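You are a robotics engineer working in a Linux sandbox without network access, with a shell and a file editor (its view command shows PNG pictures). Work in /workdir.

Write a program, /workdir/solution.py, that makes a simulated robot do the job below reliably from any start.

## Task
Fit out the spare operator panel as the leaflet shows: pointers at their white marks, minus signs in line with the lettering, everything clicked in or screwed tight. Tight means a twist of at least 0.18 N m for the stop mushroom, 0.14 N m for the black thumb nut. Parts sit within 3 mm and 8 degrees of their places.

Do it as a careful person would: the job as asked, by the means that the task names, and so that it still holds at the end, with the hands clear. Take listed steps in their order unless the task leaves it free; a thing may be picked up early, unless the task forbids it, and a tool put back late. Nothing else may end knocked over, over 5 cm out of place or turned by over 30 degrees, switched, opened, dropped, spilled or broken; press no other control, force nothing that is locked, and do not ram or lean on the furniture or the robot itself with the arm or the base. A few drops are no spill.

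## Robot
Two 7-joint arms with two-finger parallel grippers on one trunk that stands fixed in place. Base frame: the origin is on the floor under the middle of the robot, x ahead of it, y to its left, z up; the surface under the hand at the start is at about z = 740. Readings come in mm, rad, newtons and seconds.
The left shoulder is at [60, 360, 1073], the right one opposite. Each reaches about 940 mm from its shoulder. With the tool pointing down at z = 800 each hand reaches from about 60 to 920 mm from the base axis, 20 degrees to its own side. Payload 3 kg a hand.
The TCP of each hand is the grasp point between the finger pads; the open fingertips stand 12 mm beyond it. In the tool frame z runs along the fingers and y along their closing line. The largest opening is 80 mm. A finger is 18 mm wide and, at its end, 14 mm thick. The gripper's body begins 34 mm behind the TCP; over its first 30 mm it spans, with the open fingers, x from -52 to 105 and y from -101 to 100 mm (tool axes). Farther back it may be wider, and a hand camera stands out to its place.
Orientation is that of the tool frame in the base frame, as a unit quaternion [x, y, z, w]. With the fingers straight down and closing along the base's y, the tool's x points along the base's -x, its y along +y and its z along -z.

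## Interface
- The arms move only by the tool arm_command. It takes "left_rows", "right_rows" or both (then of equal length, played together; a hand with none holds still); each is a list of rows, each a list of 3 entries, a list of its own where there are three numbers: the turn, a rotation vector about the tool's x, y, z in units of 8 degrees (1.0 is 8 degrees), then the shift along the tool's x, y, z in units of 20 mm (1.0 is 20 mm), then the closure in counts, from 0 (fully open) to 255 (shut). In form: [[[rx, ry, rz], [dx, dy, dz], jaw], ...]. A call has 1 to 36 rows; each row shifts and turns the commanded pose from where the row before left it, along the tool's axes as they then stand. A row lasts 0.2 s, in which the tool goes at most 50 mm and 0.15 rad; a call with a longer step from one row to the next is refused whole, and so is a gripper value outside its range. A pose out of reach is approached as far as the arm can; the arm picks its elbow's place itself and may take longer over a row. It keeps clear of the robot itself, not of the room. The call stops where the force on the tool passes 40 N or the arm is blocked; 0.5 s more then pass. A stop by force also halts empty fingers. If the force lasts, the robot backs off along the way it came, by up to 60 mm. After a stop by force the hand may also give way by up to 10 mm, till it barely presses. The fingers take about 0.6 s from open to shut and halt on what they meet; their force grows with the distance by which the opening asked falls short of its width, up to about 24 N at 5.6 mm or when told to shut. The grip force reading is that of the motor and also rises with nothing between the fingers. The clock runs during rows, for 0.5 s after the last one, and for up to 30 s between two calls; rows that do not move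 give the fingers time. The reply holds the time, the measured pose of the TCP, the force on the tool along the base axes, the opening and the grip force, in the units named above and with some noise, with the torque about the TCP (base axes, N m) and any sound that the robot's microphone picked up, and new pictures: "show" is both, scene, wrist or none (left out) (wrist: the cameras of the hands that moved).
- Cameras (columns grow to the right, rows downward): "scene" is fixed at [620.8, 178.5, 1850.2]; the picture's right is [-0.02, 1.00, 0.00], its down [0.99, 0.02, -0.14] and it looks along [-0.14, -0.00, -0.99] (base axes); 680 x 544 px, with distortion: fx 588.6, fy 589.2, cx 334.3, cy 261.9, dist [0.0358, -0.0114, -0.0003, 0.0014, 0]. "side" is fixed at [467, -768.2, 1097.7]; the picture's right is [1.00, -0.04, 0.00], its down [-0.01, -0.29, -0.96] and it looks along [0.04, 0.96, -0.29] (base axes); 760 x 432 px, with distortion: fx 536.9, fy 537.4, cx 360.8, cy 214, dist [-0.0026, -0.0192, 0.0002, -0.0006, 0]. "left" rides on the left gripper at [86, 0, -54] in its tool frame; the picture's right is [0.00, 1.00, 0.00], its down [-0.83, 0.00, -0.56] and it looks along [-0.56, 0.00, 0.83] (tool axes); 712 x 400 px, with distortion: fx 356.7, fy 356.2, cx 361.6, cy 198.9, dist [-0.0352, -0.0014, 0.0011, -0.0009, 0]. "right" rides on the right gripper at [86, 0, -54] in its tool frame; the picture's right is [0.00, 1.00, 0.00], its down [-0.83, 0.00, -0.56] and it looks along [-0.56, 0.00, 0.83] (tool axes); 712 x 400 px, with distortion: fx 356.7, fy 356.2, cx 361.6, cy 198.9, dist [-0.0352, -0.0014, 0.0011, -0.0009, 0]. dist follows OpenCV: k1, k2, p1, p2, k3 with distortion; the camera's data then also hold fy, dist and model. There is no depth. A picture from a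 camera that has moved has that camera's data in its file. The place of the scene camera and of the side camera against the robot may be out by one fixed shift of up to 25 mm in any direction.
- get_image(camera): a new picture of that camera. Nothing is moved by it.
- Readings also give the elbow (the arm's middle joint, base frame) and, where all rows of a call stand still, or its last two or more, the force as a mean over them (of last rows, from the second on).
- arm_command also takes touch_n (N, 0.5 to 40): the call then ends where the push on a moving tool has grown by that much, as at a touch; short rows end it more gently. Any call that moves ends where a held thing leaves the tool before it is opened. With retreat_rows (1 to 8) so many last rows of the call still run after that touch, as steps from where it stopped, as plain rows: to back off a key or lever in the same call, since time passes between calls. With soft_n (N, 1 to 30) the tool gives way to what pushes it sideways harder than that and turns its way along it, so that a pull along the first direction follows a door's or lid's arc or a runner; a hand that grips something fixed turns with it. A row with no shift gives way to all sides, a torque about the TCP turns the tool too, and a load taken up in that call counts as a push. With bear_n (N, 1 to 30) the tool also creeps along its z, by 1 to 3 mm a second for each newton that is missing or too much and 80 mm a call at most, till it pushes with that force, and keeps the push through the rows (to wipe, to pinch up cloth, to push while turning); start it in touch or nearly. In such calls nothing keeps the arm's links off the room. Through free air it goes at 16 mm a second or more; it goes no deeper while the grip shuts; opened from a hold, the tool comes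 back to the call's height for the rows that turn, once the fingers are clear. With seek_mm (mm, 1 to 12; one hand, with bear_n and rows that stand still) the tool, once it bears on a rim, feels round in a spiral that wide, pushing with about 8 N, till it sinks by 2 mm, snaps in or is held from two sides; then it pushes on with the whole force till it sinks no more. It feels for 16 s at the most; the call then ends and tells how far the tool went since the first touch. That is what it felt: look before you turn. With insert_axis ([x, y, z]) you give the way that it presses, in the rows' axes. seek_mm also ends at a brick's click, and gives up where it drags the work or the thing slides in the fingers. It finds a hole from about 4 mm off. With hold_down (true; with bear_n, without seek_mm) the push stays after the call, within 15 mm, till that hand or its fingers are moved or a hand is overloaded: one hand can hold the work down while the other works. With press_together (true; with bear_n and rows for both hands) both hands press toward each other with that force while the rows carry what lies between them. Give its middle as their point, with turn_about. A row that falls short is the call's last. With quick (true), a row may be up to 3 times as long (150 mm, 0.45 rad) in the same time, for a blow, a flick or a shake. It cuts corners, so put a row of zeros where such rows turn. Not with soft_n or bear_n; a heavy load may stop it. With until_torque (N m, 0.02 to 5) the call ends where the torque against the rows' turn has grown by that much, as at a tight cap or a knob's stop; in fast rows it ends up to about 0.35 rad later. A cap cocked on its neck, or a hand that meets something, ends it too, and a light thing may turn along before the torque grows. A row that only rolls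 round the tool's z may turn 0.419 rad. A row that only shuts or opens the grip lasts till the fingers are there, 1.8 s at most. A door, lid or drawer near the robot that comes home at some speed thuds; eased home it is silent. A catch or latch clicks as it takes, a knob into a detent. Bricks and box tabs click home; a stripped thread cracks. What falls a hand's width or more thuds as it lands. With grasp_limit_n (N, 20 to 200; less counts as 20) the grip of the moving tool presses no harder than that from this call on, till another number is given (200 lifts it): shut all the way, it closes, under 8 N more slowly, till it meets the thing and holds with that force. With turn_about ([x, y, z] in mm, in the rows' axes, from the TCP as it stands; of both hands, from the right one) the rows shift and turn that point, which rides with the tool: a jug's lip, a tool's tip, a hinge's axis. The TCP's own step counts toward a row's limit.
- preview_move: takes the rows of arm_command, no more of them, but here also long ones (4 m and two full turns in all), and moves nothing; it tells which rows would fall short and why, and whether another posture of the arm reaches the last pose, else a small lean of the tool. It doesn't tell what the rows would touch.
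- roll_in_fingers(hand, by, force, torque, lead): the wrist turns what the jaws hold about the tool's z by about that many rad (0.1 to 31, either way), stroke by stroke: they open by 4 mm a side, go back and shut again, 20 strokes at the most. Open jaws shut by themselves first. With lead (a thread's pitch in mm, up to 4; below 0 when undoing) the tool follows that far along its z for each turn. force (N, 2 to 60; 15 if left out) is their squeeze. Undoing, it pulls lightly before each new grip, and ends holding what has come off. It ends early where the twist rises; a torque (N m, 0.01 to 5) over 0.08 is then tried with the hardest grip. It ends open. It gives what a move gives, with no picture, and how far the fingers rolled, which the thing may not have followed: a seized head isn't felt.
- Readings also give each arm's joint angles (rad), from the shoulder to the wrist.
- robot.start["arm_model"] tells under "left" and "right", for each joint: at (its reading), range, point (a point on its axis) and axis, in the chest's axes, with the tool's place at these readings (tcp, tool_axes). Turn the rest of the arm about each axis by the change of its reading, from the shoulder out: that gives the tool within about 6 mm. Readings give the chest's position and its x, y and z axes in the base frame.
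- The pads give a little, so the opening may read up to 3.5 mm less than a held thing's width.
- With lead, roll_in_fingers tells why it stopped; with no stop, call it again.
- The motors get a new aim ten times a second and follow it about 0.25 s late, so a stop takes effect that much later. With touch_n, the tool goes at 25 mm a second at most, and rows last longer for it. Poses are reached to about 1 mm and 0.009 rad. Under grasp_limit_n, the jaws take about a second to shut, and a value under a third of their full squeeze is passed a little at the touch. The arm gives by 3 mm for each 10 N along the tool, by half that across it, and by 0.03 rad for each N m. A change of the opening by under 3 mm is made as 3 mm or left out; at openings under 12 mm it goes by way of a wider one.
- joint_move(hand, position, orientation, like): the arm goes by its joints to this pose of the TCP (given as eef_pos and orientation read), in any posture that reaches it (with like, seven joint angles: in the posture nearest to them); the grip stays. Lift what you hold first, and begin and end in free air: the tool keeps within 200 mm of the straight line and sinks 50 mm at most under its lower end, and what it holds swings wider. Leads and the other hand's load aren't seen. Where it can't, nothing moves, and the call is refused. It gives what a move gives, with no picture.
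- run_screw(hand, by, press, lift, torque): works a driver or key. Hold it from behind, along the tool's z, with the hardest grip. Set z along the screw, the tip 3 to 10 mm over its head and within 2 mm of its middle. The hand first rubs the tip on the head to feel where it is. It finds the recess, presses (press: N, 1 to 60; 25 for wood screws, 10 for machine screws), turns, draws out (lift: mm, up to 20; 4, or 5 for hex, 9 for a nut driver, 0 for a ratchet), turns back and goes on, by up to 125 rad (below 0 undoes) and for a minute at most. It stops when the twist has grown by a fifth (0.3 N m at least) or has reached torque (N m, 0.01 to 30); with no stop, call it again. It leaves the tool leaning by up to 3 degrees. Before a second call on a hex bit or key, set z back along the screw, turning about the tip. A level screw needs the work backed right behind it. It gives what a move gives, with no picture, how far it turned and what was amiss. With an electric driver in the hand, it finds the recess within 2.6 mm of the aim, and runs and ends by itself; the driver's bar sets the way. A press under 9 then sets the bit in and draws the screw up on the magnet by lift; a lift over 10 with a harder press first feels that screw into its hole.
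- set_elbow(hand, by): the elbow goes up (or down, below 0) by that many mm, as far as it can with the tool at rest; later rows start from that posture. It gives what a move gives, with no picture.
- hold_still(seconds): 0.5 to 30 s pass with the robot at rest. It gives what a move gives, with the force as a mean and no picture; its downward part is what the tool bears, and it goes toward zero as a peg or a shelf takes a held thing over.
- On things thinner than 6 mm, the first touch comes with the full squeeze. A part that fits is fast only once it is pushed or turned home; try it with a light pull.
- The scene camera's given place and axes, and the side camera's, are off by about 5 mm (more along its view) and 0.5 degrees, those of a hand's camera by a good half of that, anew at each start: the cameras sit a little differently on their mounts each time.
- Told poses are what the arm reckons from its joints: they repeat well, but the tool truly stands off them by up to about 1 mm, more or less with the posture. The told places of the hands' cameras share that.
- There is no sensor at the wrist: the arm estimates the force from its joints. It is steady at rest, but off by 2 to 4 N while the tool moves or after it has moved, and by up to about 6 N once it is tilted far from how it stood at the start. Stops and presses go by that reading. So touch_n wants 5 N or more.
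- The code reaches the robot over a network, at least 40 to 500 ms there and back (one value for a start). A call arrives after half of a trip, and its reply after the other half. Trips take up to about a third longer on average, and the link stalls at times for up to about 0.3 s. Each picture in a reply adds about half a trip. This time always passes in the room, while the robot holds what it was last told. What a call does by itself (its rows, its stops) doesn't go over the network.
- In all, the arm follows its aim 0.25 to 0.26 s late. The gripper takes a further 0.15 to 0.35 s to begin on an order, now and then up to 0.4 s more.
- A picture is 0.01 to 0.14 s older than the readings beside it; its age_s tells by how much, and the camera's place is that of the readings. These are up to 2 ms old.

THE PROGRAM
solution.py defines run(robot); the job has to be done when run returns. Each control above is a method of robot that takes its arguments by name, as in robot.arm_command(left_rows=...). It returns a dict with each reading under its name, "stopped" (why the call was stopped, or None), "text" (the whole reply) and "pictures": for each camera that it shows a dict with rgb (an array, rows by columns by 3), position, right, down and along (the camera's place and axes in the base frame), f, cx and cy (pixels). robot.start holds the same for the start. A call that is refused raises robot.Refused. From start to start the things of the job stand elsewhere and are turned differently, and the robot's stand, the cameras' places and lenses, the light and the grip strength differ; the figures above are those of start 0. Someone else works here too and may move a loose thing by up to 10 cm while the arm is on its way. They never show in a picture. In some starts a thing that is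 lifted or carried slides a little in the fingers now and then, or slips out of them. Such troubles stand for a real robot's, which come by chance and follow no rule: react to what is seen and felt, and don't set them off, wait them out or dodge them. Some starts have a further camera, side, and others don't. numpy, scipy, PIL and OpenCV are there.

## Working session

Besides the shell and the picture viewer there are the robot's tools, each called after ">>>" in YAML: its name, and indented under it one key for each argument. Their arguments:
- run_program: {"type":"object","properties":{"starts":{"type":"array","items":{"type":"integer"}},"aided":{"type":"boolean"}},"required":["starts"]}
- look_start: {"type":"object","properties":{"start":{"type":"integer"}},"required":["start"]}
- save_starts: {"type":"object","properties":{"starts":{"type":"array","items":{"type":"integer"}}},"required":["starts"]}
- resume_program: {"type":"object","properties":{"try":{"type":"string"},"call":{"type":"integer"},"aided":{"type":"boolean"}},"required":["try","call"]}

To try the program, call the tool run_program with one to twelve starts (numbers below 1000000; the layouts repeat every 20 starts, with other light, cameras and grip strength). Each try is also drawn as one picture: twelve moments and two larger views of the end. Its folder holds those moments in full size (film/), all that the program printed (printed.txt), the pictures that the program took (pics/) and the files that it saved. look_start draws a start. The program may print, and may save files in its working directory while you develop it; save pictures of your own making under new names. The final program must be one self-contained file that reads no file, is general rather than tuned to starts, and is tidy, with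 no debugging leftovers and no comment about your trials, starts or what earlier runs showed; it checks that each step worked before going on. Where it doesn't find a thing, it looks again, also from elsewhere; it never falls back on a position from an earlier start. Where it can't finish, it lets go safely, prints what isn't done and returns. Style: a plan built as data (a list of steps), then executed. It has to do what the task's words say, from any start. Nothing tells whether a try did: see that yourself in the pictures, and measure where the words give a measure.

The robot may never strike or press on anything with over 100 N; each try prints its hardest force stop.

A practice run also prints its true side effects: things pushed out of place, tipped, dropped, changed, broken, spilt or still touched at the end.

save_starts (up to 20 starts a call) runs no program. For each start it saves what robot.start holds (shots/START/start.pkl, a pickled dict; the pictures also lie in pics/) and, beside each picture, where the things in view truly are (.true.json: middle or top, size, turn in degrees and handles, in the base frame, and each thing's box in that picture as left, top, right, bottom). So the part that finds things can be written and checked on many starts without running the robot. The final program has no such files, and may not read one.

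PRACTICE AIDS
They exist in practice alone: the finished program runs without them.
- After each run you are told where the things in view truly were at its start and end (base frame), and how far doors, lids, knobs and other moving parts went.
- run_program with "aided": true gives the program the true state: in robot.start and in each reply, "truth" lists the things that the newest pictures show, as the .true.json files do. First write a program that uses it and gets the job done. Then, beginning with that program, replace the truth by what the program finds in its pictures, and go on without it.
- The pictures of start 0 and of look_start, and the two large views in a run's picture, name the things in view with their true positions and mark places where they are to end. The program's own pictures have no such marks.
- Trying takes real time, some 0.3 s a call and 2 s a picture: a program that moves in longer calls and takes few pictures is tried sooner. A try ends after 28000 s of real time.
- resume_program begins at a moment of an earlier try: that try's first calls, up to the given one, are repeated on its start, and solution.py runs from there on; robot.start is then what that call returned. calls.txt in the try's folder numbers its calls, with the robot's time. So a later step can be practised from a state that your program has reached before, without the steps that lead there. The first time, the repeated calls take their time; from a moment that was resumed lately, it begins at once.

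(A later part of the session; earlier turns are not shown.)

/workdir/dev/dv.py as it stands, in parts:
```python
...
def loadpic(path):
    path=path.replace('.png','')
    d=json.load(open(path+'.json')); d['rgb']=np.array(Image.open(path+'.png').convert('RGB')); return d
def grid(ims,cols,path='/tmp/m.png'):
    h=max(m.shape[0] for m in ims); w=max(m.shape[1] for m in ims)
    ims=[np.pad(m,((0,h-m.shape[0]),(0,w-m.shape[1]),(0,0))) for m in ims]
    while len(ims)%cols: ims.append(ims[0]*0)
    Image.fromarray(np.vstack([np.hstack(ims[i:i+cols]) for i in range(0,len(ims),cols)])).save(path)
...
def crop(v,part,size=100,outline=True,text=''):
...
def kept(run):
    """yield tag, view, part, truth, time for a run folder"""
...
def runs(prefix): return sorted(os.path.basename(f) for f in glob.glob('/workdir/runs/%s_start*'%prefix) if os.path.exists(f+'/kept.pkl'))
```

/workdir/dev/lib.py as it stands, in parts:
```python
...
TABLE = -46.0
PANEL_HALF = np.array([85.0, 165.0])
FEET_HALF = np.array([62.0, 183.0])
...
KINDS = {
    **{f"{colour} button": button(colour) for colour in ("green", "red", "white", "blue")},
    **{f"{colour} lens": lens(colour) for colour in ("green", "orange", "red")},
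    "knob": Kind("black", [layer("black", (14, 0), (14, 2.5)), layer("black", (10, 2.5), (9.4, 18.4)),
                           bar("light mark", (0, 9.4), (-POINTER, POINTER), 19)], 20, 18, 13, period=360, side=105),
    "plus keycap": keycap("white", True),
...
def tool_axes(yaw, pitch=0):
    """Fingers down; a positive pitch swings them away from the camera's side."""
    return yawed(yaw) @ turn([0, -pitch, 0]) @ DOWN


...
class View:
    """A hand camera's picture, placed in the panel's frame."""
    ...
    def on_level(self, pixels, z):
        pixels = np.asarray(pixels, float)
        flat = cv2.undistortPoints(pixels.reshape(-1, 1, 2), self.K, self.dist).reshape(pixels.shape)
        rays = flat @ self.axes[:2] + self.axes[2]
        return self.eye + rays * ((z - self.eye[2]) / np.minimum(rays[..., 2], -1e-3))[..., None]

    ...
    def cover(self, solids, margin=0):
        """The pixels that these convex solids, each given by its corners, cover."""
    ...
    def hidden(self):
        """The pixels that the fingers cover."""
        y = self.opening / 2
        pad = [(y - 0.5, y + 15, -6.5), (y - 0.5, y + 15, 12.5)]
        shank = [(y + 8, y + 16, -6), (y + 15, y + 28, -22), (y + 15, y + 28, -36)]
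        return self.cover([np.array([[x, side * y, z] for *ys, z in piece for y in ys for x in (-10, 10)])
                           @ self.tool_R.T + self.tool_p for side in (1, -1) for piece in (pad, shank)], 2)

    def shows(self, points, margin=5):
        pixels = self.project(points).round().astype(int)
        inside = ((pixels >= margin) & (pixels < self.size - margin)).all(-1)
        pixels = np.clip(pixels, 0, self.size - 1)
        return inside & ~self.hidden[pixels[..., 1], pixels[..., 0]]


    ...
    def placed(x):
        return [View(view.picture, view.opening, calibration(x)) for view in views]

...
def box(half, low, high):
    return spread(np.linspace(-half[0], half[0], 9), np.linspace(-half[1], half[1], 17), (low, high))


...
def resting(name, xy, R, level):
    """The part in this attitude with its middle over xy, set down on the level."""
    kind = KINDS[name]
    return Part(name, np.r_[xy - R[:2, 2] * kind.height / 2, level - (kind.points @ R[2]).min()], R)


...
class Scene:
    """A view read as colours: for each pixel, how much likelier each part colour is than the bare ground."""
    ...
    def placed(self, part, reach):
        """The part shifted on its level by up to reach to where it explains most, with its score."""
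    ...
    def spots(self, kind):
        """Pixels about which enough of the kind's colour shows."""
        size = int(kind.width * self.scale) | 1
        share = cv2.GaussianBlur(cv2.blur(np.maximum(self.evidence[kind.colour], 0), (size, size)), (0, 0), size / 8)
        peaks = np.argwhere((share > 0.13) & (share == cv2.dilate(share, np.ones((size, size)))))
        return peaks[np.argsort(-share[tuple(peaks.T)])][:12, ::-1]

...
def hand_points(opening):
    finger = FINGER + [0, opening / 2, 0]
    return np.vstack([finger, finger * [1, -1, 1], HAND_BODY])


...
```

```bash
cd /workdir/runs && sed -n 1,60p 022_start10/log.txt | cut -c1-200;  grep -n -B8 -A8 "STOPPED\|wasn't gripped" 022_start10/log.txt | cut -c1-210 | head -70; cat ../dev/dv.py
```

```text
   reposed [ 11.1  33.6 103.2] [-0.1  0.7  0.7  1.8 -0.5  0.9 -2.1] [ 0.4  0.6  0.1  1.8 -0.1  0.8 -2.4]
   reposed [-24.8  15.4 102.9] [ 1.   0.6 -0.5  1.9  0.4  0.8  1.1] [ 0.5  0.5  0.1  1.9 -0.1  0.8  1.4]
calibrated left [629.8   1.1 786. ] 0.03 0.11 6
   reposed [ 10.  -33.  103.3] [-0.1  0.7  0.7  1.7 -0.6  0.9 -2.1] [ 0.4  0.6  0.1  1.8 -0.1  0.8 -2.4]
   reposed [-24.6 -15.5 103.4] [ 1.1  0.6 -0.5  1.8  0.4  0.8  1.1] [ 0.5  0.5  0.1  1.8 -0.1  0.8  1.4]
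calibrated right [630.   -0.7 784.7] 0.16 0.06 6
survey 19 parts
STEP green lens (53, 62) attempt 0 t 99.9
  move left [-114.4  219.9  -34.8] cost 7.9 yaw -84 pitch 20 w 22 doubt 1.0 -> [ -8. 143.   0.] pitch 74
   sight [-114.7  219.4  -34.8] tilt 94 match 0.89 n 19 | true-est [-0.3  0.6 -0.2] dyaw 10.3 tilt 94
  move left [-114.7  219.4  -34.8] cost 7.5 yaw -84 pitch 20 w 22 doubt 1.0 -> [ -8. 143.   0.] pitch 74
   agree [-0.4 -0.4  0. ] turn -1.5 share 0.71 match 0.90 | true-est [-0.2  1.  -0.2] dyaw 11.8 tilt 94
   grip [ 0.3 -0.6 -0.4] w 20.4 of 22.0 [ 1.1 -2.7  2.2] 37.1
   hold [-2.8 -0.3  0.8] [-0.  -0.7  0. ] share 0.69 w 20.4 | true-est [-0.2 -0.1 -1.2] dyaw -161.1 tilt 2
   down [ 0.2 -0.1 -2.6] [ 3.7 -5.2  4.1] short 0.0
  move left [ -8. 143.  14.] cost 1.0 yaw 75 pitch -0 w 22 doubt 0.0 -> [ 53.   62.  -10.3] pitch 0
   sight [ -8.7 143.7  14. ] tilt 0 match 0.96 n 19 | true-est [-0.3  0.3  0. ] dyaw 109.0 tilt 0
  move left [ -8.7 143.7  14. ] cost 0.9 yaw 75 pitch -0 w 22 doubt 0.0 -> [ 53.   62.  -10.3] pitch 0
   agree [0.1 0.2 0. ] turn 0.0 share 0.85 match 0.97 | true-est [-0.3  0.1  0. ] dyaw 109.0 tilt 0
   grip [ 0.5 -0.2 -0.4] w 20.6 of 22.0 [0.5 0.1 1.2] 37.2
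   hold [-0.   0.8  0.1] [0.  0.6 0. ] share 0.80 w 20.6 | true-est [ 0.7  1.3 -0.6] dyaw 109.3 tilt 0
   in [-0.   0.4  1.2] [1.4 1.8 3.4] underside -9.1 short 0.0
   push [0.2 0.4 0.9] [-2.9  5.2 18.4] False
    heard: snap
   push [0.1 0.6 0.1] [-7.6  8.  24.1] True
   agree [0.9 0.5 0. ] turn 0.0 share 0.78 match 0.94 | true-est [-0.9 -0.5  0.3] dyaw 79.0 tilt 0
STEP orange lens (53, 22) attempt 0 t 189.2
  move left [136.8  64.8 -34.8] cost 10.8 yaw -186 pitch -5 w 22 doubt 0.0 -> [-308.2  -61.3  -33.9] pitch 5
   sight [136.4  63.9 -34.8] tilt 94 match 0.91 n 18 | true-est [-0.4  0.1 -0.2] dyaw 11.6 tilt 94
  move left [136.4  63.9 -34.8] cost 10.5 yaw -184 pitch -5 w 22 doubt 0.0 -> [-307.7  -61.6  -33.9] pitch 5
   agree [-0.1  0.3  0. ] turn -0.1 share 0.78 match 0.93 | true-est [-0.4 -0.1 -0.2] dyaw 11.6 tilt 94
   grip [-0.3 -0.5  0.2] w 20.6 of 22.0 [ 1.1 -1.7  1.3] 37.6
   hold [-0.6 -0.  -0.1] [-0.  -1.1  0. ] share 0.63 w 20.6 | true-est [ 0.9 -0.8 -0.7] dyaw 6.6 tilt 94
   down [-0.4 -0.3 -0.8] [0.1 0.  2.6] short 0.0
  move left [-300.   -50.   -34.8] cost 5.6 yaw -124 pitch 30 w 22 doubt 0.0 -> [ -8. 143.   0.] pitch 64
   reposed [-262.6    6.    79.8] [-0.1  0.2  0.9  2.5  0.7  0.5 -2.1] [ 0.6  0.2  0.2  2.5  0.9  0.6 -2.2]
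   sight [-295.9  -40.   -32. ] tilt 0 match 0.87 n 18 | true-est [-5.1 -8.  -3. ] dyaw -24.0 tilt 94
  move left [-295.9  -40.   -32. ] cost 1.3 yaw -120 pitch -0 w 22 doubt 0.0 -> [ 53.   22.  -10.3] pitch 0
   sight [-300.8  -47.5  -34.8] tilt 94 match 0.90 n 18 | true-est [-0.2 -0.5 -0.2] dyaw 10.4 tilt 94
  move left [-300.8  -47.5  -34.8] cost 5.7 yaw -124 pitch 30 w 22 doubt 0.0 -> [ -8. 143.   0.] pitch 64
   sight [-296.3  -40.5  -32. ] tilt 0 match 0.89 n 18 | true-est [-4.7 -7.5 -3. ] dyaw -24.0 tilt 94
  move left [-296.3  -40.5  -32. ] cost 1.3 yaw -120 pitch -0 w 22 doubt 0.0 -> [ 53.   22.  -10.3] pitch 0
   sight [-300.7  -47.6  -34.8] tilt 94 match 0.90 n 18 | true-est [-0.3 -0.4 -0.2] dyaw 10.6 tilt 94
  move left [-300.7  -47.6  -34.8] cost 5.7 yaw -125 pitch 30 w 22 doubt 0.0 -> [ -8. 143.   0.] pitch 64
   sight [-296.2  -41.9  -32. ] tilt 0 match 0.89 n 18 | true-est [-4.8 -6.1 -3. ] dyaw -24.0 tilt 94
  move left [-296.2  -41.9  -32. ] cost 1.3 yaw -120 pitch -0 w 22 doubt 0.0 -> [ 53.   22.  -10.3] pitch 0
   sight [-300.7  -47.6  -34.8] tilt 94 match 0.90 n 18 | true-est [-0.3 -0.4 -0.2] dyaw 10.4 tilt 94
TROUBLE the orange lens couldn't be made out
STEP orange lens (53, 22) attempt 1 t 260.5
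  move left [-300.7  -47.6  -34.8] cost 5.7 yaw -124 pitch 30 w 22 doubt 0.0 -> [ -8. 143.   0.] pitch 64
   sight [-296.8  -41.4  -32. ] tilt 0 match 0.88 n 18 | true-est [-4.2 -6.6 -3. ] dyaw -24.0 tilt 94
  move left [-296.8  -41.4  -32. ] cost 1.4 yaw -150 pitch -0 w 22 doubt 0.0 -> [ 53.   22.  -10.3] pitch 0
   sight [-300.8  -48.   -34.8] tilt 94 match 0.90 n 18 | true-est [-0.2  0.  -0.2] dyaw 11.3 tilt 94
  move left [-300.8  -48.   -34.8] cost 5.7 yaw -125 pitch 30 w 22 doubt 0.0 -> [ -8. 143.   0.] pitch 64
   sight [-295.1  -41.3  -32. ] tilt 0 match 0.89 n 18 | true-est [-5.9 -6.7 -3. ] dyaw -24.0 tilt 94
  move left [-295.1  -41.3  -32. ] cost 1.4 yaw -150 pitch -0 w 22 doubt 0.0 -> [ 53.   22.  -10.3] pitch 0
   sight [-300.9  -48.3  -34.8] tilt 94 match 0.90 n 18 | true-est [-0.1  0.3 -0.2] dyaw 11.1 tilt 94
  move left [-300.9  -48.3  -34.8] cost 5.7 yaw -125 pitch 30 w 22 doubt 0.0 -> [ -8. 143.   0.] pitch 64
   sight [-295.3  -39.2  -32. ] tilt 0 match 0.88 n 18 | true-est [-5.7 -8.8 -3. ] dyaw -24.0 tilt 94
  move left [-295.3  -39.2  -32. ] cost 1.4 yaw -150 pitch -0 w 22 doubt 0.0 -> [ 53.   22.  -10.3] pitch 0
304-    heard: snap
305-   push [ 0.8  0.5 -0.5] [-1.3  0.5 15. ] True
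306-   agree [ 0.1 -0.1  0. ] turn 0.4 share 0.70 match 0.87 | true-est [-0.1  0.1  0.1] dyaw 0.6 tilt 0
307-STEP scale ring (-55, -112) attempt 0 t 1161.4
308-  move right [-188.4  -72.2  -41.5] cost 1.7 yaw 0 pitch -0 w 58 doubt 0.0 -> [ -55. -112.    0.] pitch 0
309-   sight [-187.9  -73.1  -41.5] tilt 0 match 0.80 n 5 | true-est [-0.1  0.1 -0.5] dyaw 117.0 tilt 0
310-  move right [-187.9  -73.1  -41.5] cost 1.6 yaw 0 pitch -0 w 58 doubt 0.0 -> [ -55. -112.    0.] pitch 0
311-   agree [0.6 0.1 0. ] turn 0.0 share 0.48 match 0.88 | true-est [-0.8 -0.  -0.5] dyaw 117.0 tilt 0
312:   STOPPED: stopped in row 1 (right hand): the force on the tool passed its limit at 40 N (the readings are from after the stop); the commande [-186.4  -72.8  -32.4] [1.3 2.8 1.5]
313-   grip [0.9 0.2 0.3] w 60.9 of 58.0 [1.3 2.8 1.5] 0.1
314:TROUBLE the scale ring wasn't gripped as meant
315-STEP scale ring (-55, -112) attempt 1 t 1181.4
316-  move right [-187.9  -73.1  -41.5] cost 1.5 yaw 30 pitch -0 w 58 doubt 0.0 -> [ -55. -112.    0.] pitch 0
317-   sight [-187.   -73.9  -41.4] tilt 0 match 0.76 n 5 | true-est [ 0.  -0.1 -0.6] dyaw 117.0 tilt 0
318-  move right [-187.   -73.9  -41.4] cost 1.6 yaw 30 pitch -0 w 58 doubt 0.0 -> [ -55. -112.    0.] pitch 0
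319-   agree [0.4 0.3 0. ] turn 0.0 share 0.50 match 0.90 | true-est [-0.4 -0.5 -0.6] dyaw 117.0 tilt 0
320-   grip [-0.3 -0.7  0.5] w 56.9 of 58.0 [1.6 2.7 1.4] 37.4
321-   hold [-0.  -0.8  0.8] [-0.   0.9  0. ] share 0.69 w 56.9 | true-est [ 1.4 -0.5  0.6] dyaw 117.0 tilt 0
322-   in [ 0.8  0.6 -0.6] [0.9 2.7 2. ] underside -0.6 short 0.0
from lib import *
import pickle,time,glob,json,sys,os
from PIL import Image
np.set_printoptions(suppress=True,linewidth=200,precision=2)
def loadpic(path):
    path=path.replace('.png','')
    d=json.load(open(path+'.json')); d['rgb']=np.array(Image.open(path+'.png').convert('RGB')); return d
def grid(ims,cols,path='/tmp/m.png'):
    h=max(m.shape[0] for m in ims); w=max(m.shape[1] for m in ims)
    ims=[np.pad(m,((0,h-m.shape[0]),(0,w-m.shape[1]),(0,0))) for m in ims]
    while len(ims)%cols: ims.append(ims[0]*0)
    Image.fromarray(np.vstack([np.hstack(ims[i:i+cols]) for i in range(0,len(ims),cols)])).save(path)
NAME={'hand feed wheel':'hand wheel','pointer knob':'knob','white plus keycap':'plus keycap','yellow minus keycap':'minus keycap'}
def true_part(t,cal):
    n=NAME.get(t['name'],t['name'].replace('lamp ','').replace('push ',''))
    R=yawed(t['yaw']+(90 if n=='knob' else 0))
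    if 'lens' in n: R=yawed(t['yaw']+90)@turn([0,94,0])
    p=np.array(t['centre'])-R[:,2]*t['size'][2]/2-cal.origin.round(-1)*[1,1,0]-[0,0,786]
    return Part(n,p,R)
def datasets(only=None):
    for f in sorted(glob.glob('/workdir/runs/01[456]_start*/data.pkl'),key=lambda f:int(f.split('start')[1].split('/')[0])%20):
        s=int(f.split('start')[1].split('/')[0])
        if s in (22,28) or (only and s%20 not in only): continue
        d=pickle.load(open(f,'rb')); d['start']=s; d['dir']=f[:-8]; d['C']={}
        for side in ('left','right'):
            c=Calibration(*d['cal'][side]); top=np.mgrid[-80:81:4,-160:161:4,0:1][...,0].T
            V=[View(loadpic(f),80,c) for f in sorted(glob.glob(d['dir']+'pics/*%s.png'%side))[2:6]]
            c.grey=np.median(np.vstack([v.sample(v.rgb,top)[v.shows(top)] for v in V]),0); d['C'][side]=c
        d['truth']=[true_part(t,c) for t in json.load(open('/workdir/shots/%d/pics/000_scene.true.json'%(s%20)))['things']]
        d['V']=[View(p,w,d['C'][side]) for side,p,w in d['views']]
        yield d
def crop(v,part,size=100,outline=True,text=''):
    c=v.project(part.middle); sc=size/(70*v.scale(part.middle))
    M=np.array([[sc,0,size/2-c[0]*sc],[0,sc,size/2-c[1]*sc]]); m=cv2.warpAffine(v.rgb,M,(size,size),flags=cv2.INTER_CUBIC)
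    m=(255*(m/255.)**0.75).astype(np.uint8)
    if outline:
        P,_,_=model_edges(v,part.kind.shape,part.p,part.R)
        for q in v.project(P)@M[:,:2].T+M[:,2]: cv2.circle(m,(int(q[0]*16),int(q[1]*16)),6,(0,255,0),-1,cv2.LINE_AA,4)
    for i,t in enumerate(text.split('\n')): cv2.putText(m,t,(1,9+10*i),0,0.33,(255,255,0),1)
    return m
def kept(run):
    """yield tag, view, part, truth, time for a run folder"""
    metas={}
    for f in glob.glob('/workdir/runs/%s/pics/*.json'%run):
        if 'true' in f: continue
        metas.setdefault(tuple(np.round(json.load(open(f))['position'],1)),[]).append(f[:-5])
    used={}
    for tag,side,pos,w,c,name,p,R,truth,t in pickle.load(open('/workdir/runs/%s/kept.pkl'%run,'rb')):
        k=tuple(np.round(pos,1)); fs=sorted(metas.get(k,[]))
        if not fs: continue
        i=used.get(k,0); used[k]=i+1; f=fs[min(i,len(fs)-1)]
        yield Kept(tag,f,w,Calibration(*c),Part(name,p,R),truth,t,run)
class Kept:
    def __init__(s,tag,f,w,c,part,truth,t,run): s.tag,s.f,s.w,s.c,s.part,s.truth,s.t,s.run=tag,f,w,c,part,truth,t,run
    @cached_property
    def view(s): return View(loadpic(s.f),s.w,s.c)
    @property
    def true(s):
        T=[true_part(t,s.c) for t in s.truth or []]; T=[t for t in T if t.name==s.part.name]
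        return min(T,key=lambda t:np.linalg.norm(t.p-s.part.p),default=None)
def runs(prefix): return sorted(os.path.basename(f) for f in glob.glob('/workdir/runs/%s_start*'%prefix) if os.path.exists(f+'/kept.pkl'))
```

```bash
cd /workdir/dev && export OMP_NUM_THREADS=1 && cat > /tmp/a.py <<'E'
from dv import *
R=tool_axes(-125,-40)
for p in ([-155.5,2.6,-23.],[-153.4,6.2,-28]):
  p=np.array(p)
  P=hand_points(31)@R.T+p
  g=np.maximum((abs(P[:,:2])-PANEL_HALF).max(1),P[:,2])
  for i in np.argsort(g)[:5]: print(hand_points(31)[i],P[i],g[i])
K=[k for k in kept('022_start1') if k.part.name=='red lens']
for k in K[:8]: print(k.tag,k.f,k.t)
E
python /tmp/a.py 2>&1 || PYTHONPATH=. python /tmp/a.py; ls ../runs/022_start1/film | head -20; grep -n "" ../runs/022_start1/calls.txt | sed -n 225,262p | cut -c1-150
```

```text
Traceback (most recent call last):
  File "/tmp/a.py", line 1, in <module>
    from dv import *
ModuleNotFoundError: No module named 'dv'
00_0s.png
01_51s.png
02_106s.png
03_177s.png
04_279s.png
05_431s.png
06_591s.png
07_775s.png
08_960s.png
09_1185s.png
10_1485s.png
11_1827s.png
225:225 441.1 s arm_command
226:226 445.5 s arm_command
227:227 446.9 s arm_command
228:228 448.2 s arm_command
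229:229 449.4 s arm_command
230:230 450.7 s arm_command
231:231 451.0 s get_image
232:232 453.5 s arm_command
233:233 454.8 s arm_command
234:234 456.4 s arm_command
235:235 461.6 s arm_command
236:236 469.2 s arm_command
237:237 469.6 s get_image
238:238 473.6 s arm_command
239:239 478.1 s arm_command
240:240 479.5 s arm_command
241:241 480.8 s arm_command
242:242 482.0 s arm_command
243:243 483.2 s arm_command
244:244 483.6 s get_image
245:245 485.3 s arm_command
246:246 486.6 s arm_command
247:247 489.0 s arm_command
248:248 490.9 s arm_command
249:249 492.3 s arm_command
250:250 493.9 s arm_command
251:251 495.9 s joint_move
252:252 501.1 s arm_command
253:253 502.4 s arm_command
254:254 503.7 s arm_command
255:255 504.9 s arm_command
256:256 505.3 s get_image
257:257 506.7 s arm_command
258:258 508.0 s arm_command
259:259 509.2 s arm_command
260:260 511.9 s arm_command
261:261 513.7 s arm_command
262:262 514.7 s arm_commandTraceback (most recent call last):
  File "/tmp/a.py", line 1, in <module>
    from dv import *
  File "/workdir/dev/dv.py", line 1, in <module>
    from lib import *
  File "/workdir/dev/lib.py", line 13, in <module>
    import cv2
ModuleNotFoundError: No module named 'cv2'
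```

```bash
cd /workdir/dev && export OMP_NUM_THREADS=1 && echo $PYTHONPATH; cp /tmp/a.py a.py; python a.py
```

```text
[ -6. 101. -34.] [-87.94 -77.    -0.81] 2.9373398782528994
[  6. 101. -34.] [-82.66 -69.47   6.9 ] 6.9022367241644815
[  6.    89.78 -34.  ] [-91.86 -63.03   6.9 ] 6.9022367241644815
[-18. 101. -34.] [-93.21 -84.53  -8.52] 8.209960379501354
[ -6.    89.78 -34.  ] [-97.13 -70.56  -0.81] 12.13004615305158
[ -6. 101. -34.] [-85.84 -73.4   -5.81] 0.8373398782529051
[  6. 101. -34.] [-80.56 -65.87   1.9 ] 1.9022367241644815
[  6.    89.78 -34.  ] [-89.76 -59.43   1.9 ] 4.757425651803132
[-18. 101. -34.] [-91.11 -80.93 -13.52] 6.109960379501359
[ 18.    89.78 -34.  ] [-84.48 -51.9    9.62] 9.61568804040295
sight /workdir/runs/022_start1/pics/229_left 375.8
near /workdir/runs/022_start1/pics/237_left 388.8
sight /workdir/runs/022_start1/pics/247_right 408.9
near /workdir/runs/022_start1/pics/254_right 422.4
sight /workdir/runs/022_start1/pics/264_right 438.3
near /workdir/runs/022_start1/pics/271_right 450.7
sight /workdir/runs/022_start1/pics/278_right 469.2
near /workdir/runs/022_start1/pics/286_right 483.2
```

View /workdir/runs/022_start1/film/05_431s.png

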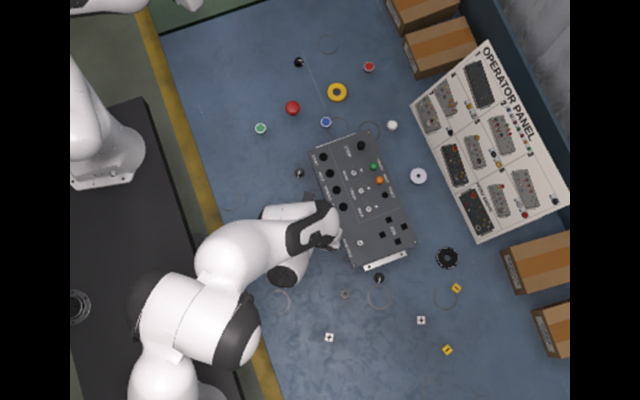

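```bash
cd /workdir/dev && export OMP_NUM_THREADS=1 && grep -c thud ../runs/022*/log.txt; sed -n 283,345p ../runs/022_start5/log.txt | grep -v survey | cut -c1-200; cat > a.py <<'E'
from dv import *
ims=[]
K=[k for k in kept('022_start11') if k.part.name=='stop mushroom']
for k in K[:2]+K[2:6]: ims.append(crop(k.view,k.part,200,False,k.tag))
K=[k for k in kept('022_start10') if k.part.name=='orange lens' and k.tag=='sight']
for k in K[1:4]: ims.append(crop(k.view,k.part,200,True,k.tag))
K=[k for k in kept('022_start14') if k.part.name=='green button']
for k in K[:3]: ims.append(crop(k.view,k.part,200,True,k.tag)); print(k.f)
grid(ims,6)
E
python a.py
```

```text
../runs/022_start1/log.txt:0
../runs/022_start10/log.txt:0
../runs/022_start11/log.txt:1
../runs/022_start14/log.txt:0
../runs/022_start5/log.txt:0
../runs/022_start7/log.txt:0
  move left [169.8 146.9 -40.9] cost 1.5 yaw 0 pitch -0 w 54 doubt 0.0 -> [ 43. 126.   0.] pitch 0
   sight: not there [169.8 146.9 -40.9]
   reposed [ -14.6 -500.2  238.5] [ 0.2  0.1 -0.7  2.1  0.1  1.  -0.5] [-0.2  0.1 -0.2  2.1  0.   1.  -0.5]
  move left [170.6 146.4 -40.9] cost 1.5 yaw 0 pitch -0 w 54 doubt 0.0 -> [ 43. 126.   0.] pitch 0
   sight: not there [170.6 146.4 -40.9]
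TROUBLE the stop collar couldn't be made out
STEP stop collar (43, 126) attempt 1 t 1368.7
/workdir/runs/022_start14/pics/306_left
/workdir/runs/022_start14/pics/310_left
/workdir/runs/022_start14/pics/315_left
```

View /tmp/m.png

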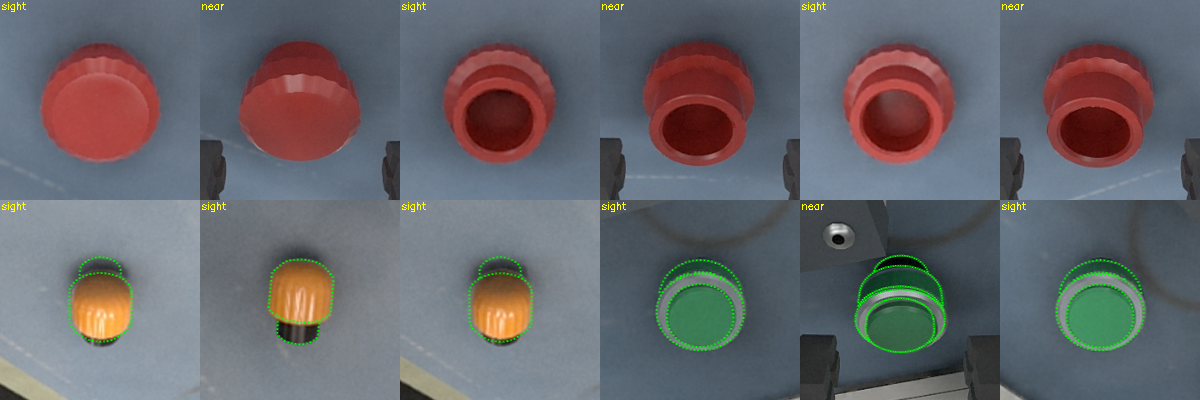

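```bash
cd /workdir/dev && export OMP_NUM_THREADS=1 && grep -n "stop collar\|not there" ../runs/022_start5/log.txt | grep -v survey | cut -c1-120;  grep -A12 "STEP stop collar (43, 126) attempt 1" ../runs/022_start5/log.txt | cut -c1-170; grep -h "   hold" ../runs/022*/log.txt | python -c "
import sys,re,numpy as np
for l in sys.stdin:
    m=re.findall(r'\[([^\]]*)\]',l)
    if len(m)<3: continue
    a,b,c=[np.array(x.split(),float) for x in m]
    tilt=int(l.split('tilt')[1])
    if abs(b).max()>5 or np.linalg.norm(c)>2.5 or (3<tilt<85) or np.linalg.norm(a-c)>2.3: print(l.rstrip())
"; grep -c "   hold" ../runs/022*/log.txt
```

```text
205:STEP stop collar (43, 126) attempt 0 t 943.8
207:   sight: not there [170.7 147.7 -41. ]
230:   sight: not there [171.  146.6 -40.9]
254:   sight: not there [170.3 147.4 -40.9]
277:   sight: not there [171.1 146.6 -40.9]
300:   sight: not there [169.8 146.9 -40.9]
324:   sight: not there [170.6 146.4 -40.9]
325:TROUBLE the stop collar couldn't be made out
326:STEP stop collar (43, 126) attempt 1 t 1368.7
STEP stop collar (43, 126) attempt 1 t 1368.7
   survey left 100 250 stop collar
   survey left -160 250 stop collar
   survey left -130 60 stop collar
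   survey left 60 430 stop collar
   survey right 100 250 stop collar
   survey right -160 250 stop collar
   survey right -130 60 stop collar
   survey right 60 430 stop collar
   survey right 0 60 stop collar
   survey right 110 40 stop collar
   survey right -90 200 stop collar
   survey right 120 260 stop collar
   hold [ 0.  -1.7 -0.1] [-0.  -0.5 -0. ] share 0.45 w 27.3 | true-est [-2.9 -0.5 -1. ] dyaw -0.6 tilt 90
   hold [ 0.   0.  -0.1] [-0.   3.6  0. ] share 0.37 w 19.5 | true-est [-3.4  0.3 -0. ] dyaw -0.3 tilt 0
   hold [ 0.3  1.  -1.5] [-0.  -8.7 -0. ] share 0.49 w 19.5 | true-est [-32.5  30.   10.6] dyaw -1.1 tilt 0
   hold [-0.   0.7  0.7] [-0.   3.6  0. ] share 0.68 w 19.2 | true-est [ 1.7  1.9 -0.6] dyaw 0.1 tilt 0
   hold [-2.8 -0.3  0.8] [-0.  -0.7  0. ] share 0.69 w 20.4 | true-est [-0.2 -0.1 -1.2] dyaw -161.1 tilt 2
   hold [0.3 0.8 0.2] [-0.   0.8 -0. ] share 0.64 w 20.6 | true-est [ 2.7  0.6 -1.8] dyaw -152.6 tilt 1
   hold [-0.1 -0.9  0.5] [-0.   3.1 -0. ] share 0.81 w 19.1 | true-est [-32.1  29.9  10.8] dyaw -0.3 tilt 0
   hold [ 0.3 -0.1  0.2] [-0.   0.4 -0. ] share 0.62 w 20.7 | true-est [ 2.2  0.6 -1.7] dyaw -163.1 tilt 1
   hold [-0.   0.8  2.1] [-0.   5.3  0. ] share 0.48 w 28.8 | true-est [1.1 1.2 2.8] dyaw 177.0 tilt 0
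   hold [ 0.  -0.   2.3] [0.  4.1 0. ] share 0.72 w 19.2 | true-est [  78.  -235.9   52.1] dyaw -9.1 tilt 0
   hold [-1.4 -0.1 -1.1] [0.  5.8 0. ] share 0.41 w 20.8 | true-est [-0.1 -0.5 -2.5] dyaw -163.1 tilt 1
   hold [-2.   0.2  0.6] [ 0.   1.5 -0. ] share 0.48 w 20.8 | true-est [-0.2 -0.1 -1. ] dyaw -158.7 tilt 2
   hold [-0.  -0.5  0.5] [ 0.  -0.4 -0. ] share 0.53 w 19.0 | true-est [ 3.4 -0.7 -0.4] dyaw -0.4 tilt 1
   hold [-0.  -0.3  0.8] [-0.   4.2  0. ] share 0.73 w 19.2 | true-est [255.9  65.4  57.9] dyaw -27.3 tilt 0
   hold [ 0.  -0.1 -0.7] [ 0.   6.1 -0. ] share 0.83 w 19.3 | true-est [-1.1 -0.5  0.3] dyaw -0.9 tilt 1
   hold [-0.   0.2  1.7] [0.  2.5 0. ] share 0.54 w 19.2 | true-est [ 3.3  0.2 -0.5] dyaw 0.7 tilt 0
   hold [ 0.9 -0.7  0.7] [0.  0.7 0. ] share 0.45 w 20.7 | true-est [ 2.8 -0.9 -0.4] dyaw -165.8 tilt 1
   hold [-0.8  0.7  0.2] [ 0.  -1.1 -0. ] share 0.97 w 20.4 | true-est [2.  0.6 0.5] dyaw -157.8 tilt 1
   hold [ 1.8  0.6 -0.5] [ 0.   7.7 -0. ] share 0.87 w 20.4 | true-est [0.9 0.4 2.1] dyaw -155.3 tilt 2
   hold [-0.1 -0.4  0.4] [-0.  -0.3 -0. ] share 0.81 w 19.2 | true-est [-32.5  29.7  10.9] dyaw -0.1 tilt 0
   hold [ 0.  -1.1  1.3] [ 0.   0.4 -0. ] share 0.89 w 19.2 | true-est [ 2.4 -0.5 -0.1] dyaw 0.1 tilt 0
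   hold [ 2.4  0.8 -0.7] [ 0.   5.8 -0. ] share 0.90 w 20.6 | true-est [ 0.4  1.  -0.3] dyaw -154.1 tilt 1
   hold [0.  0.3 1.1] [ 0.   1.9 -0. ] share 0.29 w 28.3 | true-est [-0.6 -0.7  4. ] dyaw 160.9 tilt 0
   hold [-0. -0. -0.] [ 0.   9.3 -0. ] share 0.72 w 19.2 | true-est [ 1.6  1.6 -0. ] dyaw -1.4 tilt 0
   hold [-0.   0.5 -0.3] [-0.   0.8 -0. ] share 0.70 w 19.2 | true-est [1.4 1.3 0.1] dyaw -1.1 tilt 9
   hold [ 0.3  0.2 -2. ] [ 0.  -1.7  0. ] share 0.53 w 19.2 | true-est [-2.6 -0.5 -0.1] dyaw -0.9 tilt 0
   hold [ 0.1  1.1 -0.7] [ 0.  -5.3  0. ] share 0.76 w 19.2 | true-est [-31.6  30.1  10.6] dyaw -0.1 tilt 0
../runs/022_start1/log.txt:24
../runs/022_start10/log.txt:23
../runs/022_start11/log.txt:22
../runs/022_start14/log.txt:24
../runs/022_start5/log.txt:23
../runs/022_start7/log.txt:26
```

```bash
cd /workdir/dev && export OMP_NUM_THREADS=1 && grep -h -B3 -A4 "true-est \[ 3.4 -0.7\|true-est \[ 3.3  0.2\|true-est \[-3.4  0.3\|true-est \[-2.6 -0.5 -0.1\|true-est \[ 2.4 -0.5 -0.1" ../runs/022*/log.txt | cut -c1-170; grep -n "stop collar" ../runs/022_start5/log.txt | tail -2;  sed -n '345,365p' ../runs/022_start5/log.txt | cut -c1-150; cat > a.py <<'E'
from dv import *
K=[k for k in kept('022_start5') if k.part.name=='stop collar']
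for k in K: print(k.tag,k.f,k.t)
K=[k for k in kept('022_start5') if k.part.name=='scale ring']
print(K[-1].f,K[-1].t)
E
python a.py
```

```text
  move right [ -12.3 -292.3  -36.5] cost 1.8 yaw -37 pitch -0 w 20 doubt 0.0 -> [ -1.  -38.    2.4] pitch 0
   agree [-0.2  0.1  0. ] turn 0.6 share 0.74 match 0.88 | true-est [-1.5  0.2 -0.5] dyaw -0.4 tilt 0
   grip [-0.1 -0.   0. ] w 19.5 of 20.0 [-0.8  0.3 -1.8] 25.0
   hold [ 0.   0.  -0.1] [-0.   3.6  0. ] share 0.37 w 19.5 | true-est [-3.4  0.3 -0. ] dyaw -0.3 tilt 0
   in [ 0.6  0.6 11.4] [-0.2  0.1 -1.5] underside 13.8 short 0.0
   seek [ 0.6 -2.2  0.6] [-0.3 -1.6  1.1] and): it sank and bears again, or is held fro
    heard: snap
   push [ 0.7 -2.6 -1.1] [-5.9 -5.9 14.9] True
--
   agree [-0.5  0.3  0. ] turn -0.4 share 0.92 match 0.91 | true-est [ 0.6 -0.6 -0.5] dyaw 0.2 tilt 0
   grip [0.1 0.3 0.7] w 19.0 of 20.0 [-1.7  0.6  2.2] 27.2
   reposed [ -0.8 -38.2 130.1] [ 0.   0.5  0.6  1.9 -0.4  0.9 -1. ] [ 0.5  0.4  0.1  1.9 -0.1  0.8 -1.2]
   hold [-0.  -0.5  0.5] [ 0.  -0.4 -0. ] share 0.53 w 19.0 | true-est [ 3.4 -0.7 -0.4] dyaw -0.4 tilt 1
   in [ 0.4 -0.4 10.8] [-0.4 -0.1  0.4] underside 13.2 short 0.0
   seek [-0.5 -2.5  0.5] [ 0.3 -1.4  2.9] nd): it sank and bears again, or is held from
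    heard: snap
   push [-0.1 -2.9 -1.4] [-4.   1.1 16.1] True
--
   agree [0.1 0.1 0. ] turn -0.2 share 0.51 match 0.87 | true-est [ 0.9 -0.  -0.1] dyaw 0.7 tilt 0
   grip [ 0.6 -0.2 -0.2] w 19.2 of 20.0 [ 0.7 -0.3  1.8] 26.9
   reposed [   6.2 -112.1   80.7] [-0.1  0.6  0.6  2.  -0.5  0.7 -2.3] [ 0.4  0.5  0.1  2.  -0.1  0.7 -2.6]
   hold [-0.   0.2  1.7] [0.  2.5 0. ] share 0.54 w 19.2 | true-est [ 3.3  0.2 -0.5] dyaw 0.7 tilt 0
   in [0.4 0.3 6.2] [ 1.2 -0.5  2.4] underside -2.0 short 0.0
    heard: snap
   seek [-3.1  0.5 -1.5] [0.4 1.5 2.8] and): it sank and bears again, or is held fro
   agree [-0.9 -0.2  0. ] turn 0.2 share 0.75 match 0.87 | true-est [0.9 0.2 0.1] dyaw -0.2 tilt 0
--
  move right [171.8  -9.2 -36. ] cost 1.4 yaw 25 pitch -0 w 20 doubt 0.0 -> [ 37.  -82.   -8.2] pitch 0
   agree [0.7 0.1 0. ] turn 0.2 share 0.81 match 0.88 | true-est [-1.5 -0.9 -0. ] dyaw 0.1 tilt 0
   grip [ 0.5 -0.  -0.6] w 19.2 of 20.0 [ 0.4 -0.4  0. ] 34.4
   hold [ 0.  -1.1  1.3] [ 0.   0.4 -0. ] share 0.89 w 19.2 | true-est [ 2.4 -0.5 -0.1] dyaw 0.1 tilt 0
   in [0.7 1.9 2.3] [-1.7  4.3  2.5] underside -5.9 short 0.0
    heard: snap
   push [ 0.2  2.5 -0.8] [-7.7  3.4 14.9] True
   agree [0.2 0.6 0. ] turn -0.3 share 0.74 match 0.87 | true-est [-0.2 -0.6  0.1] dyaw 0.3 tilt 0
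--
  move left [-167.2  322.   -36.5] cost 3.2 yaw 47 pitch -10 w 20 doubt 0.0 -> [-1.  14.   2.4] pitch 10
   agree [-0.   0.1  0. ] turn 0.2 share 0.88 match 0.85 | true-est [-0.7 -0.1 -0.5] dyaw -0.0 tilt 0
   grip [-1.1  0.4 -0.1] w 19.2 of 20.0 [-0.2  0.5  2.8] 29.7
   hold [ 0.3  0.2 -2. ] [ 0.  -1.7  0. ] share 0.53 w 19.2 | true-est [-2.6 -0.5 -0.1] dyaw -0.9 tilt 0
   in [ 1.2  0.3 12.6] [-1.6  0.3 -0.6] underside 15.0 short 0.0
   seek [2.6 0.3 3.1] [-1.4  0.4  3.4] nd): it sank and bears again, or is held from
    heard: snap
   push [2.9 0.7 1.4] [-7.3  4.8 21.2] True
346:   survey left 130 500 stop collar
347:   survey left 100 250 stop collar
   survey left -200 430 stop collar
   survey left 130 500 stop collar
   survey left 100 250 stop collar
  move left [170.1 147.3 -40.9] cost 1.5 yaw -30 pitch -0 w 54 doubt 0.0 -> [ 43. 126.   0.] pitch 0
   sight [172.  146.6 -40.9] tilt 0 match 0.65 n 4 | true-est [-1.   0.4 -0.1] dyaw 21.0 tilt 0
  move left [172.  146.6 -40.9] cost 1.3 yaw -30 pitch -0 w 54 doubt 0.0 -> [ 43. 126.   0.] pitch 0
   agree [-0.5  0.2  0. ] turn 0.0 share 0.59 match 0.98 | true-est [-0.5  0.2 -0.1] dyaw 21.0 tilt 0
   grip [0.2 0.2 0.4] w 52.8 of 54.0 [-0.7  1.6 -1.9] 33.6
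   hold [ 0.  -1.1 -0.1] [-0.   1.4  0. ] share 0.73 w 52.8 | true-est [ 0.3 -1.3  0. ] dyaw 21.0 tilt 0
   in [-0.4 -0.3  0.1] [0.2 2.4 0.7] underside 0.0 short 0.0
   agree [ 0.4 -0.3  0. ] turn 0.0 share 0.68 match 0.95 | true-est [-0.4  0.3 -0. ] dyaw -24.0 tilt 0
STEP hand wheel (-55, -112) attempt 0 t 1484.2
  move right [ -86.4 -237.4  -37.9] cost 2.2 yaw -75 pitch -0 w 46 doubt 0.0 -> [ -55.  -112.     9.6] pitch 0
   sight [ -86.  -236.8  -37.9] tilt 0 match 0.90 n 3 | true-est [-1.  -0.2 -0.1] dyaw 17.0 tilt 0
  move right [ -86.  -236.8  -37.9] cost 1.9 yaw -75 pitch -0 w 46 doubt 0.0 -> [ -55.  -112.     9.6] pitch 0
   agree [-0.5 -0.2  0. ] turn 0.0 share 0.53 match 0.72 | true-est [-0.6  0.  -0.1] dyaw 17.0 tilt 0
   grip [ 0.3  0.3 -0.2] w 45.3 of 46.0 [ 1.5 -1.3 -0.1] 34.5
   hold [-0.   0.3 -0.8] [-0.  -2.1  0. ] share 0.49 w 45.3 | true-est [-0.6  0.5  0.2] dyaw 17.4 tilt 0
   in [0.1 0.  1. ] [ 0.2 -0.1  4. ] underside 10.6 short 0.0
   agree [ 0.4 -0.2 -0. ] turn 0.0 share 0.66 match 0.86 | true-est [0.6 0.2 0.4] dyaw 47.0 tilt 0
STEP stop mushroom (43, 126) attempt 0 t 1526.7
sight /workdir/runs/022_start5/pics/990_left 1452.2
near /workdir/runs/022_start5/pics/995_left 1460.7
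hold /workdir/runs/022_start5/pics/1007_left 1476.2
home /workdir/runs/022_start5/pics/1014_left 1484.2
/workdir/runs/022_start5/pics/665_right 943.8
```

```bash
cd /workdir/dev && export OMP_NUM_THREADS=1 && ls ../runs/022_start5/pics | grep -v json | awk -F_ '$1>=660 && $1<=690' | tr '\n' ' '; cat > a.py <<'E'
from dv import *
K=[k for k in kept('022_start5') if k.part.name=='stop collar']
c=K[0].c
f=[f for f in sorted(glob.glob('../runs/022_start5/pics/6[67]*left.png'))][0]
v=View(loadpic(f),80,c); s=Scene(v)
p=s.placed(resting('stop collar',np.array([171,147.]),np.eye(3),TABLE),10); print(f,p.score,p.match,p.apart,v.shows(p.points,12).all(), s.spots(KINDS['stop collar']))
m=v.rgb.copy(); m[s.foreign]=m[s.foreign]*0.5+[100,0,100]; m[s.bare]=m[s.bare]*0.7+[0,60,0]
k=[k for k in kept('022_start14') if k.part.name=='green button'][1]
v2=k.view; s=Scene(v2); m2=v2.rgb.copy(); m2[s.foreign]=m2[s.foreign]*0.5+[100,0,100]; m2[s.bare]=m2[s.bare]*0.7+[0,60,0]
grid([v.rgb,m,v2.rgb,m2],2)
E
python a.py
```

```text
660_right.png 665_right.png 668_left.png 670_left.png 672_left.png 675_left.png 678_left.png 682_right.png 685_right.png 687_right.png 690_right.png ../runs/022_start5/pics/668_left.png 758.6214199263344 0.40271978764256805 False True [[385 142]]
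```

View /tmp/m.png

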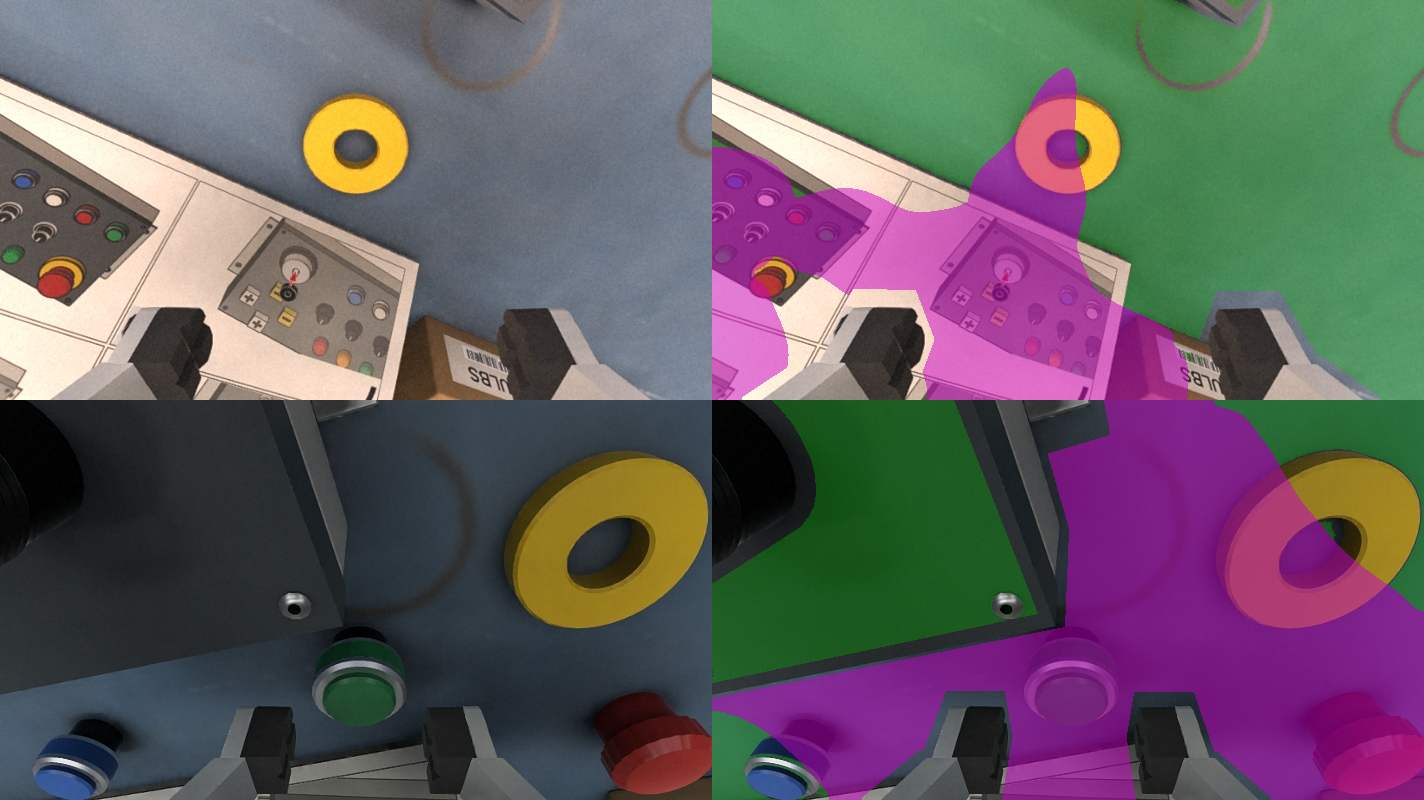

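```bash
cd /workdir/dev && export OMP_NUM_THREADS=1 && cat > a.py <<'E'
from dv import *
k=[k for k in kept('022_start14') if k.part.name=='green button'][1]
s=Scene(k.view); print(k.c.grey)
for xy in [(380,100),(480,230),(230,290),(660,30),(560,300),(200,150),(360,370)]:
    c=np.median(s.rgb[xy[1]-4:xy[1]+4,xy[0]-4:xy[0]+4].reshape(-1,3),0); print(xy,c,'b/r %.2f b/g %.2f'%(c[2]/c[0],c[2]/c[1]))
# distribution of the table colour over many views
rows=[]
for run in runs('022'):
    K=list(kept(run))
    for k in K[::3]:
        v=k.view; rgb=cv2.GaussianBlur(v.rgb.astype(np.float32),(0,0),2)/v.grey.astype(np.float32)
        px=np.mgrid[10:712:20,10:400:20].reshape(2,-1).T
        P=v.on_level(px,TABLE)
        panel=v.cover([box(PANEL_HALF+3,TABLE,42),box(FEET_HALF+3,TABLE,TABLE+4)],1)
        ok=(P[:,0]<150)&(P[:,0]>-250)&(abs(P[:,1])<450)&~panel[px[:,1],px[:,0]]&~v.hidden[px[:,1],px[:,0]]
        c=rgb[px[ok,1],px[ok,0]]
        if len(c)>30: rows.append(np.c_[c[:,1],c[:,2]/c[:,0],c[:,2]/c[:,1],np.full(len(c),int(run.split('start')[1]))])
A=np.vstack(rows)
for s in np.unique(A[:,3]):
    a=A[A[:,3]==s]; print(s,len(a)); print(np.percentile(a[:,:3],[3,6,10,25,50,75,90,97,99],axis=0).T)
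E
python a.py
```

```text
[75. 81. 85.]
(380, 100) [0.55 0.62 0.68] b/r 1.23 b/g 1.10
(480, 230) [0.65 0.73 0.8 ] b/r 1.23 b/g 1.10
(230, 290) [0.69 0.8  0.89] b/r 1.29 b/g 1.11
(660, 30) [0.75 0.83 0.91] b/r 1.21 b/g 1.09
(560, 300) [0.48 0.56 0.62] b/r 1.29 b/g 1.11
(200, 150) [0.51 0.52 0.52] b/r 1.01 b/g 1.00
(360, 370) [1.52 1.4  1.27] b/r 0.84 b/g 0.91
1.0 11120
[[0.52 0.64 0.73 0.93 1.13 1.32 1.45 1.59 1.72]
 [0.97 1.08 1.13 1.2  1.25 1.29 1.31 1.34 1.36]
 [0.99 1.04 1.07 1.09 1.11 1.12 1.13 1.14 1.15]]
5.0 8171
[[0.6  0.72 0.81 0.98 1.17 1.28 1.37 1.51 1.57]
 [0.96 1.11 1.16 1.21 1.25 1.28 1.31 1.33 1.35]
 [0.99 1.05 1.07 1.09 1.11 1.12 1.13 1.14 1.14]]
7.0 9973
[[0.45 0.61 0.7  0.86 1.06 1.22 1.33 1.43 1.5 ]
 [0.98 1.1  1.15 1.22 1.26 1.3  1.34 1.38 1.84]
 [0.99 1.05 1.07 1.1  1.11 1.12 1.14 1.15 1.35]]
10.0 11786
[[0.52 0.73 0.84 1.02 1.16 1.27 1.36 1.44 1.5 ]
 [0.94 1.07 1.16 1.22 1.27 1.3  1.32 1.35 1.37]
 [0.98 1.04 1.08 1.1  1.12 1.13 1.14 1.15 1.16]]
11.0 9615
[[0.69 0.82 0.9  1.05 1.18 1.28 1.4  1.57 1.72]
 [0.96 1.11 1.17 1.21 1.26 1.29 1.31 1.34 1.35]
 [1.   1.06 1.08 1.1  1.11 1.13 1.13 1.14 1.15]]
14.0 9213
[[0.43 0.71 0.82 1.01 1.17 1.31 1.44 1.58 1.76]
 [0.91 0.98 1.11 1.2  1.25 1.3  1.32 1.35 1.38]
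 [0.97 1.   1.06 1.1  1.12 1.13 1.14 1.15 1.16]]
```

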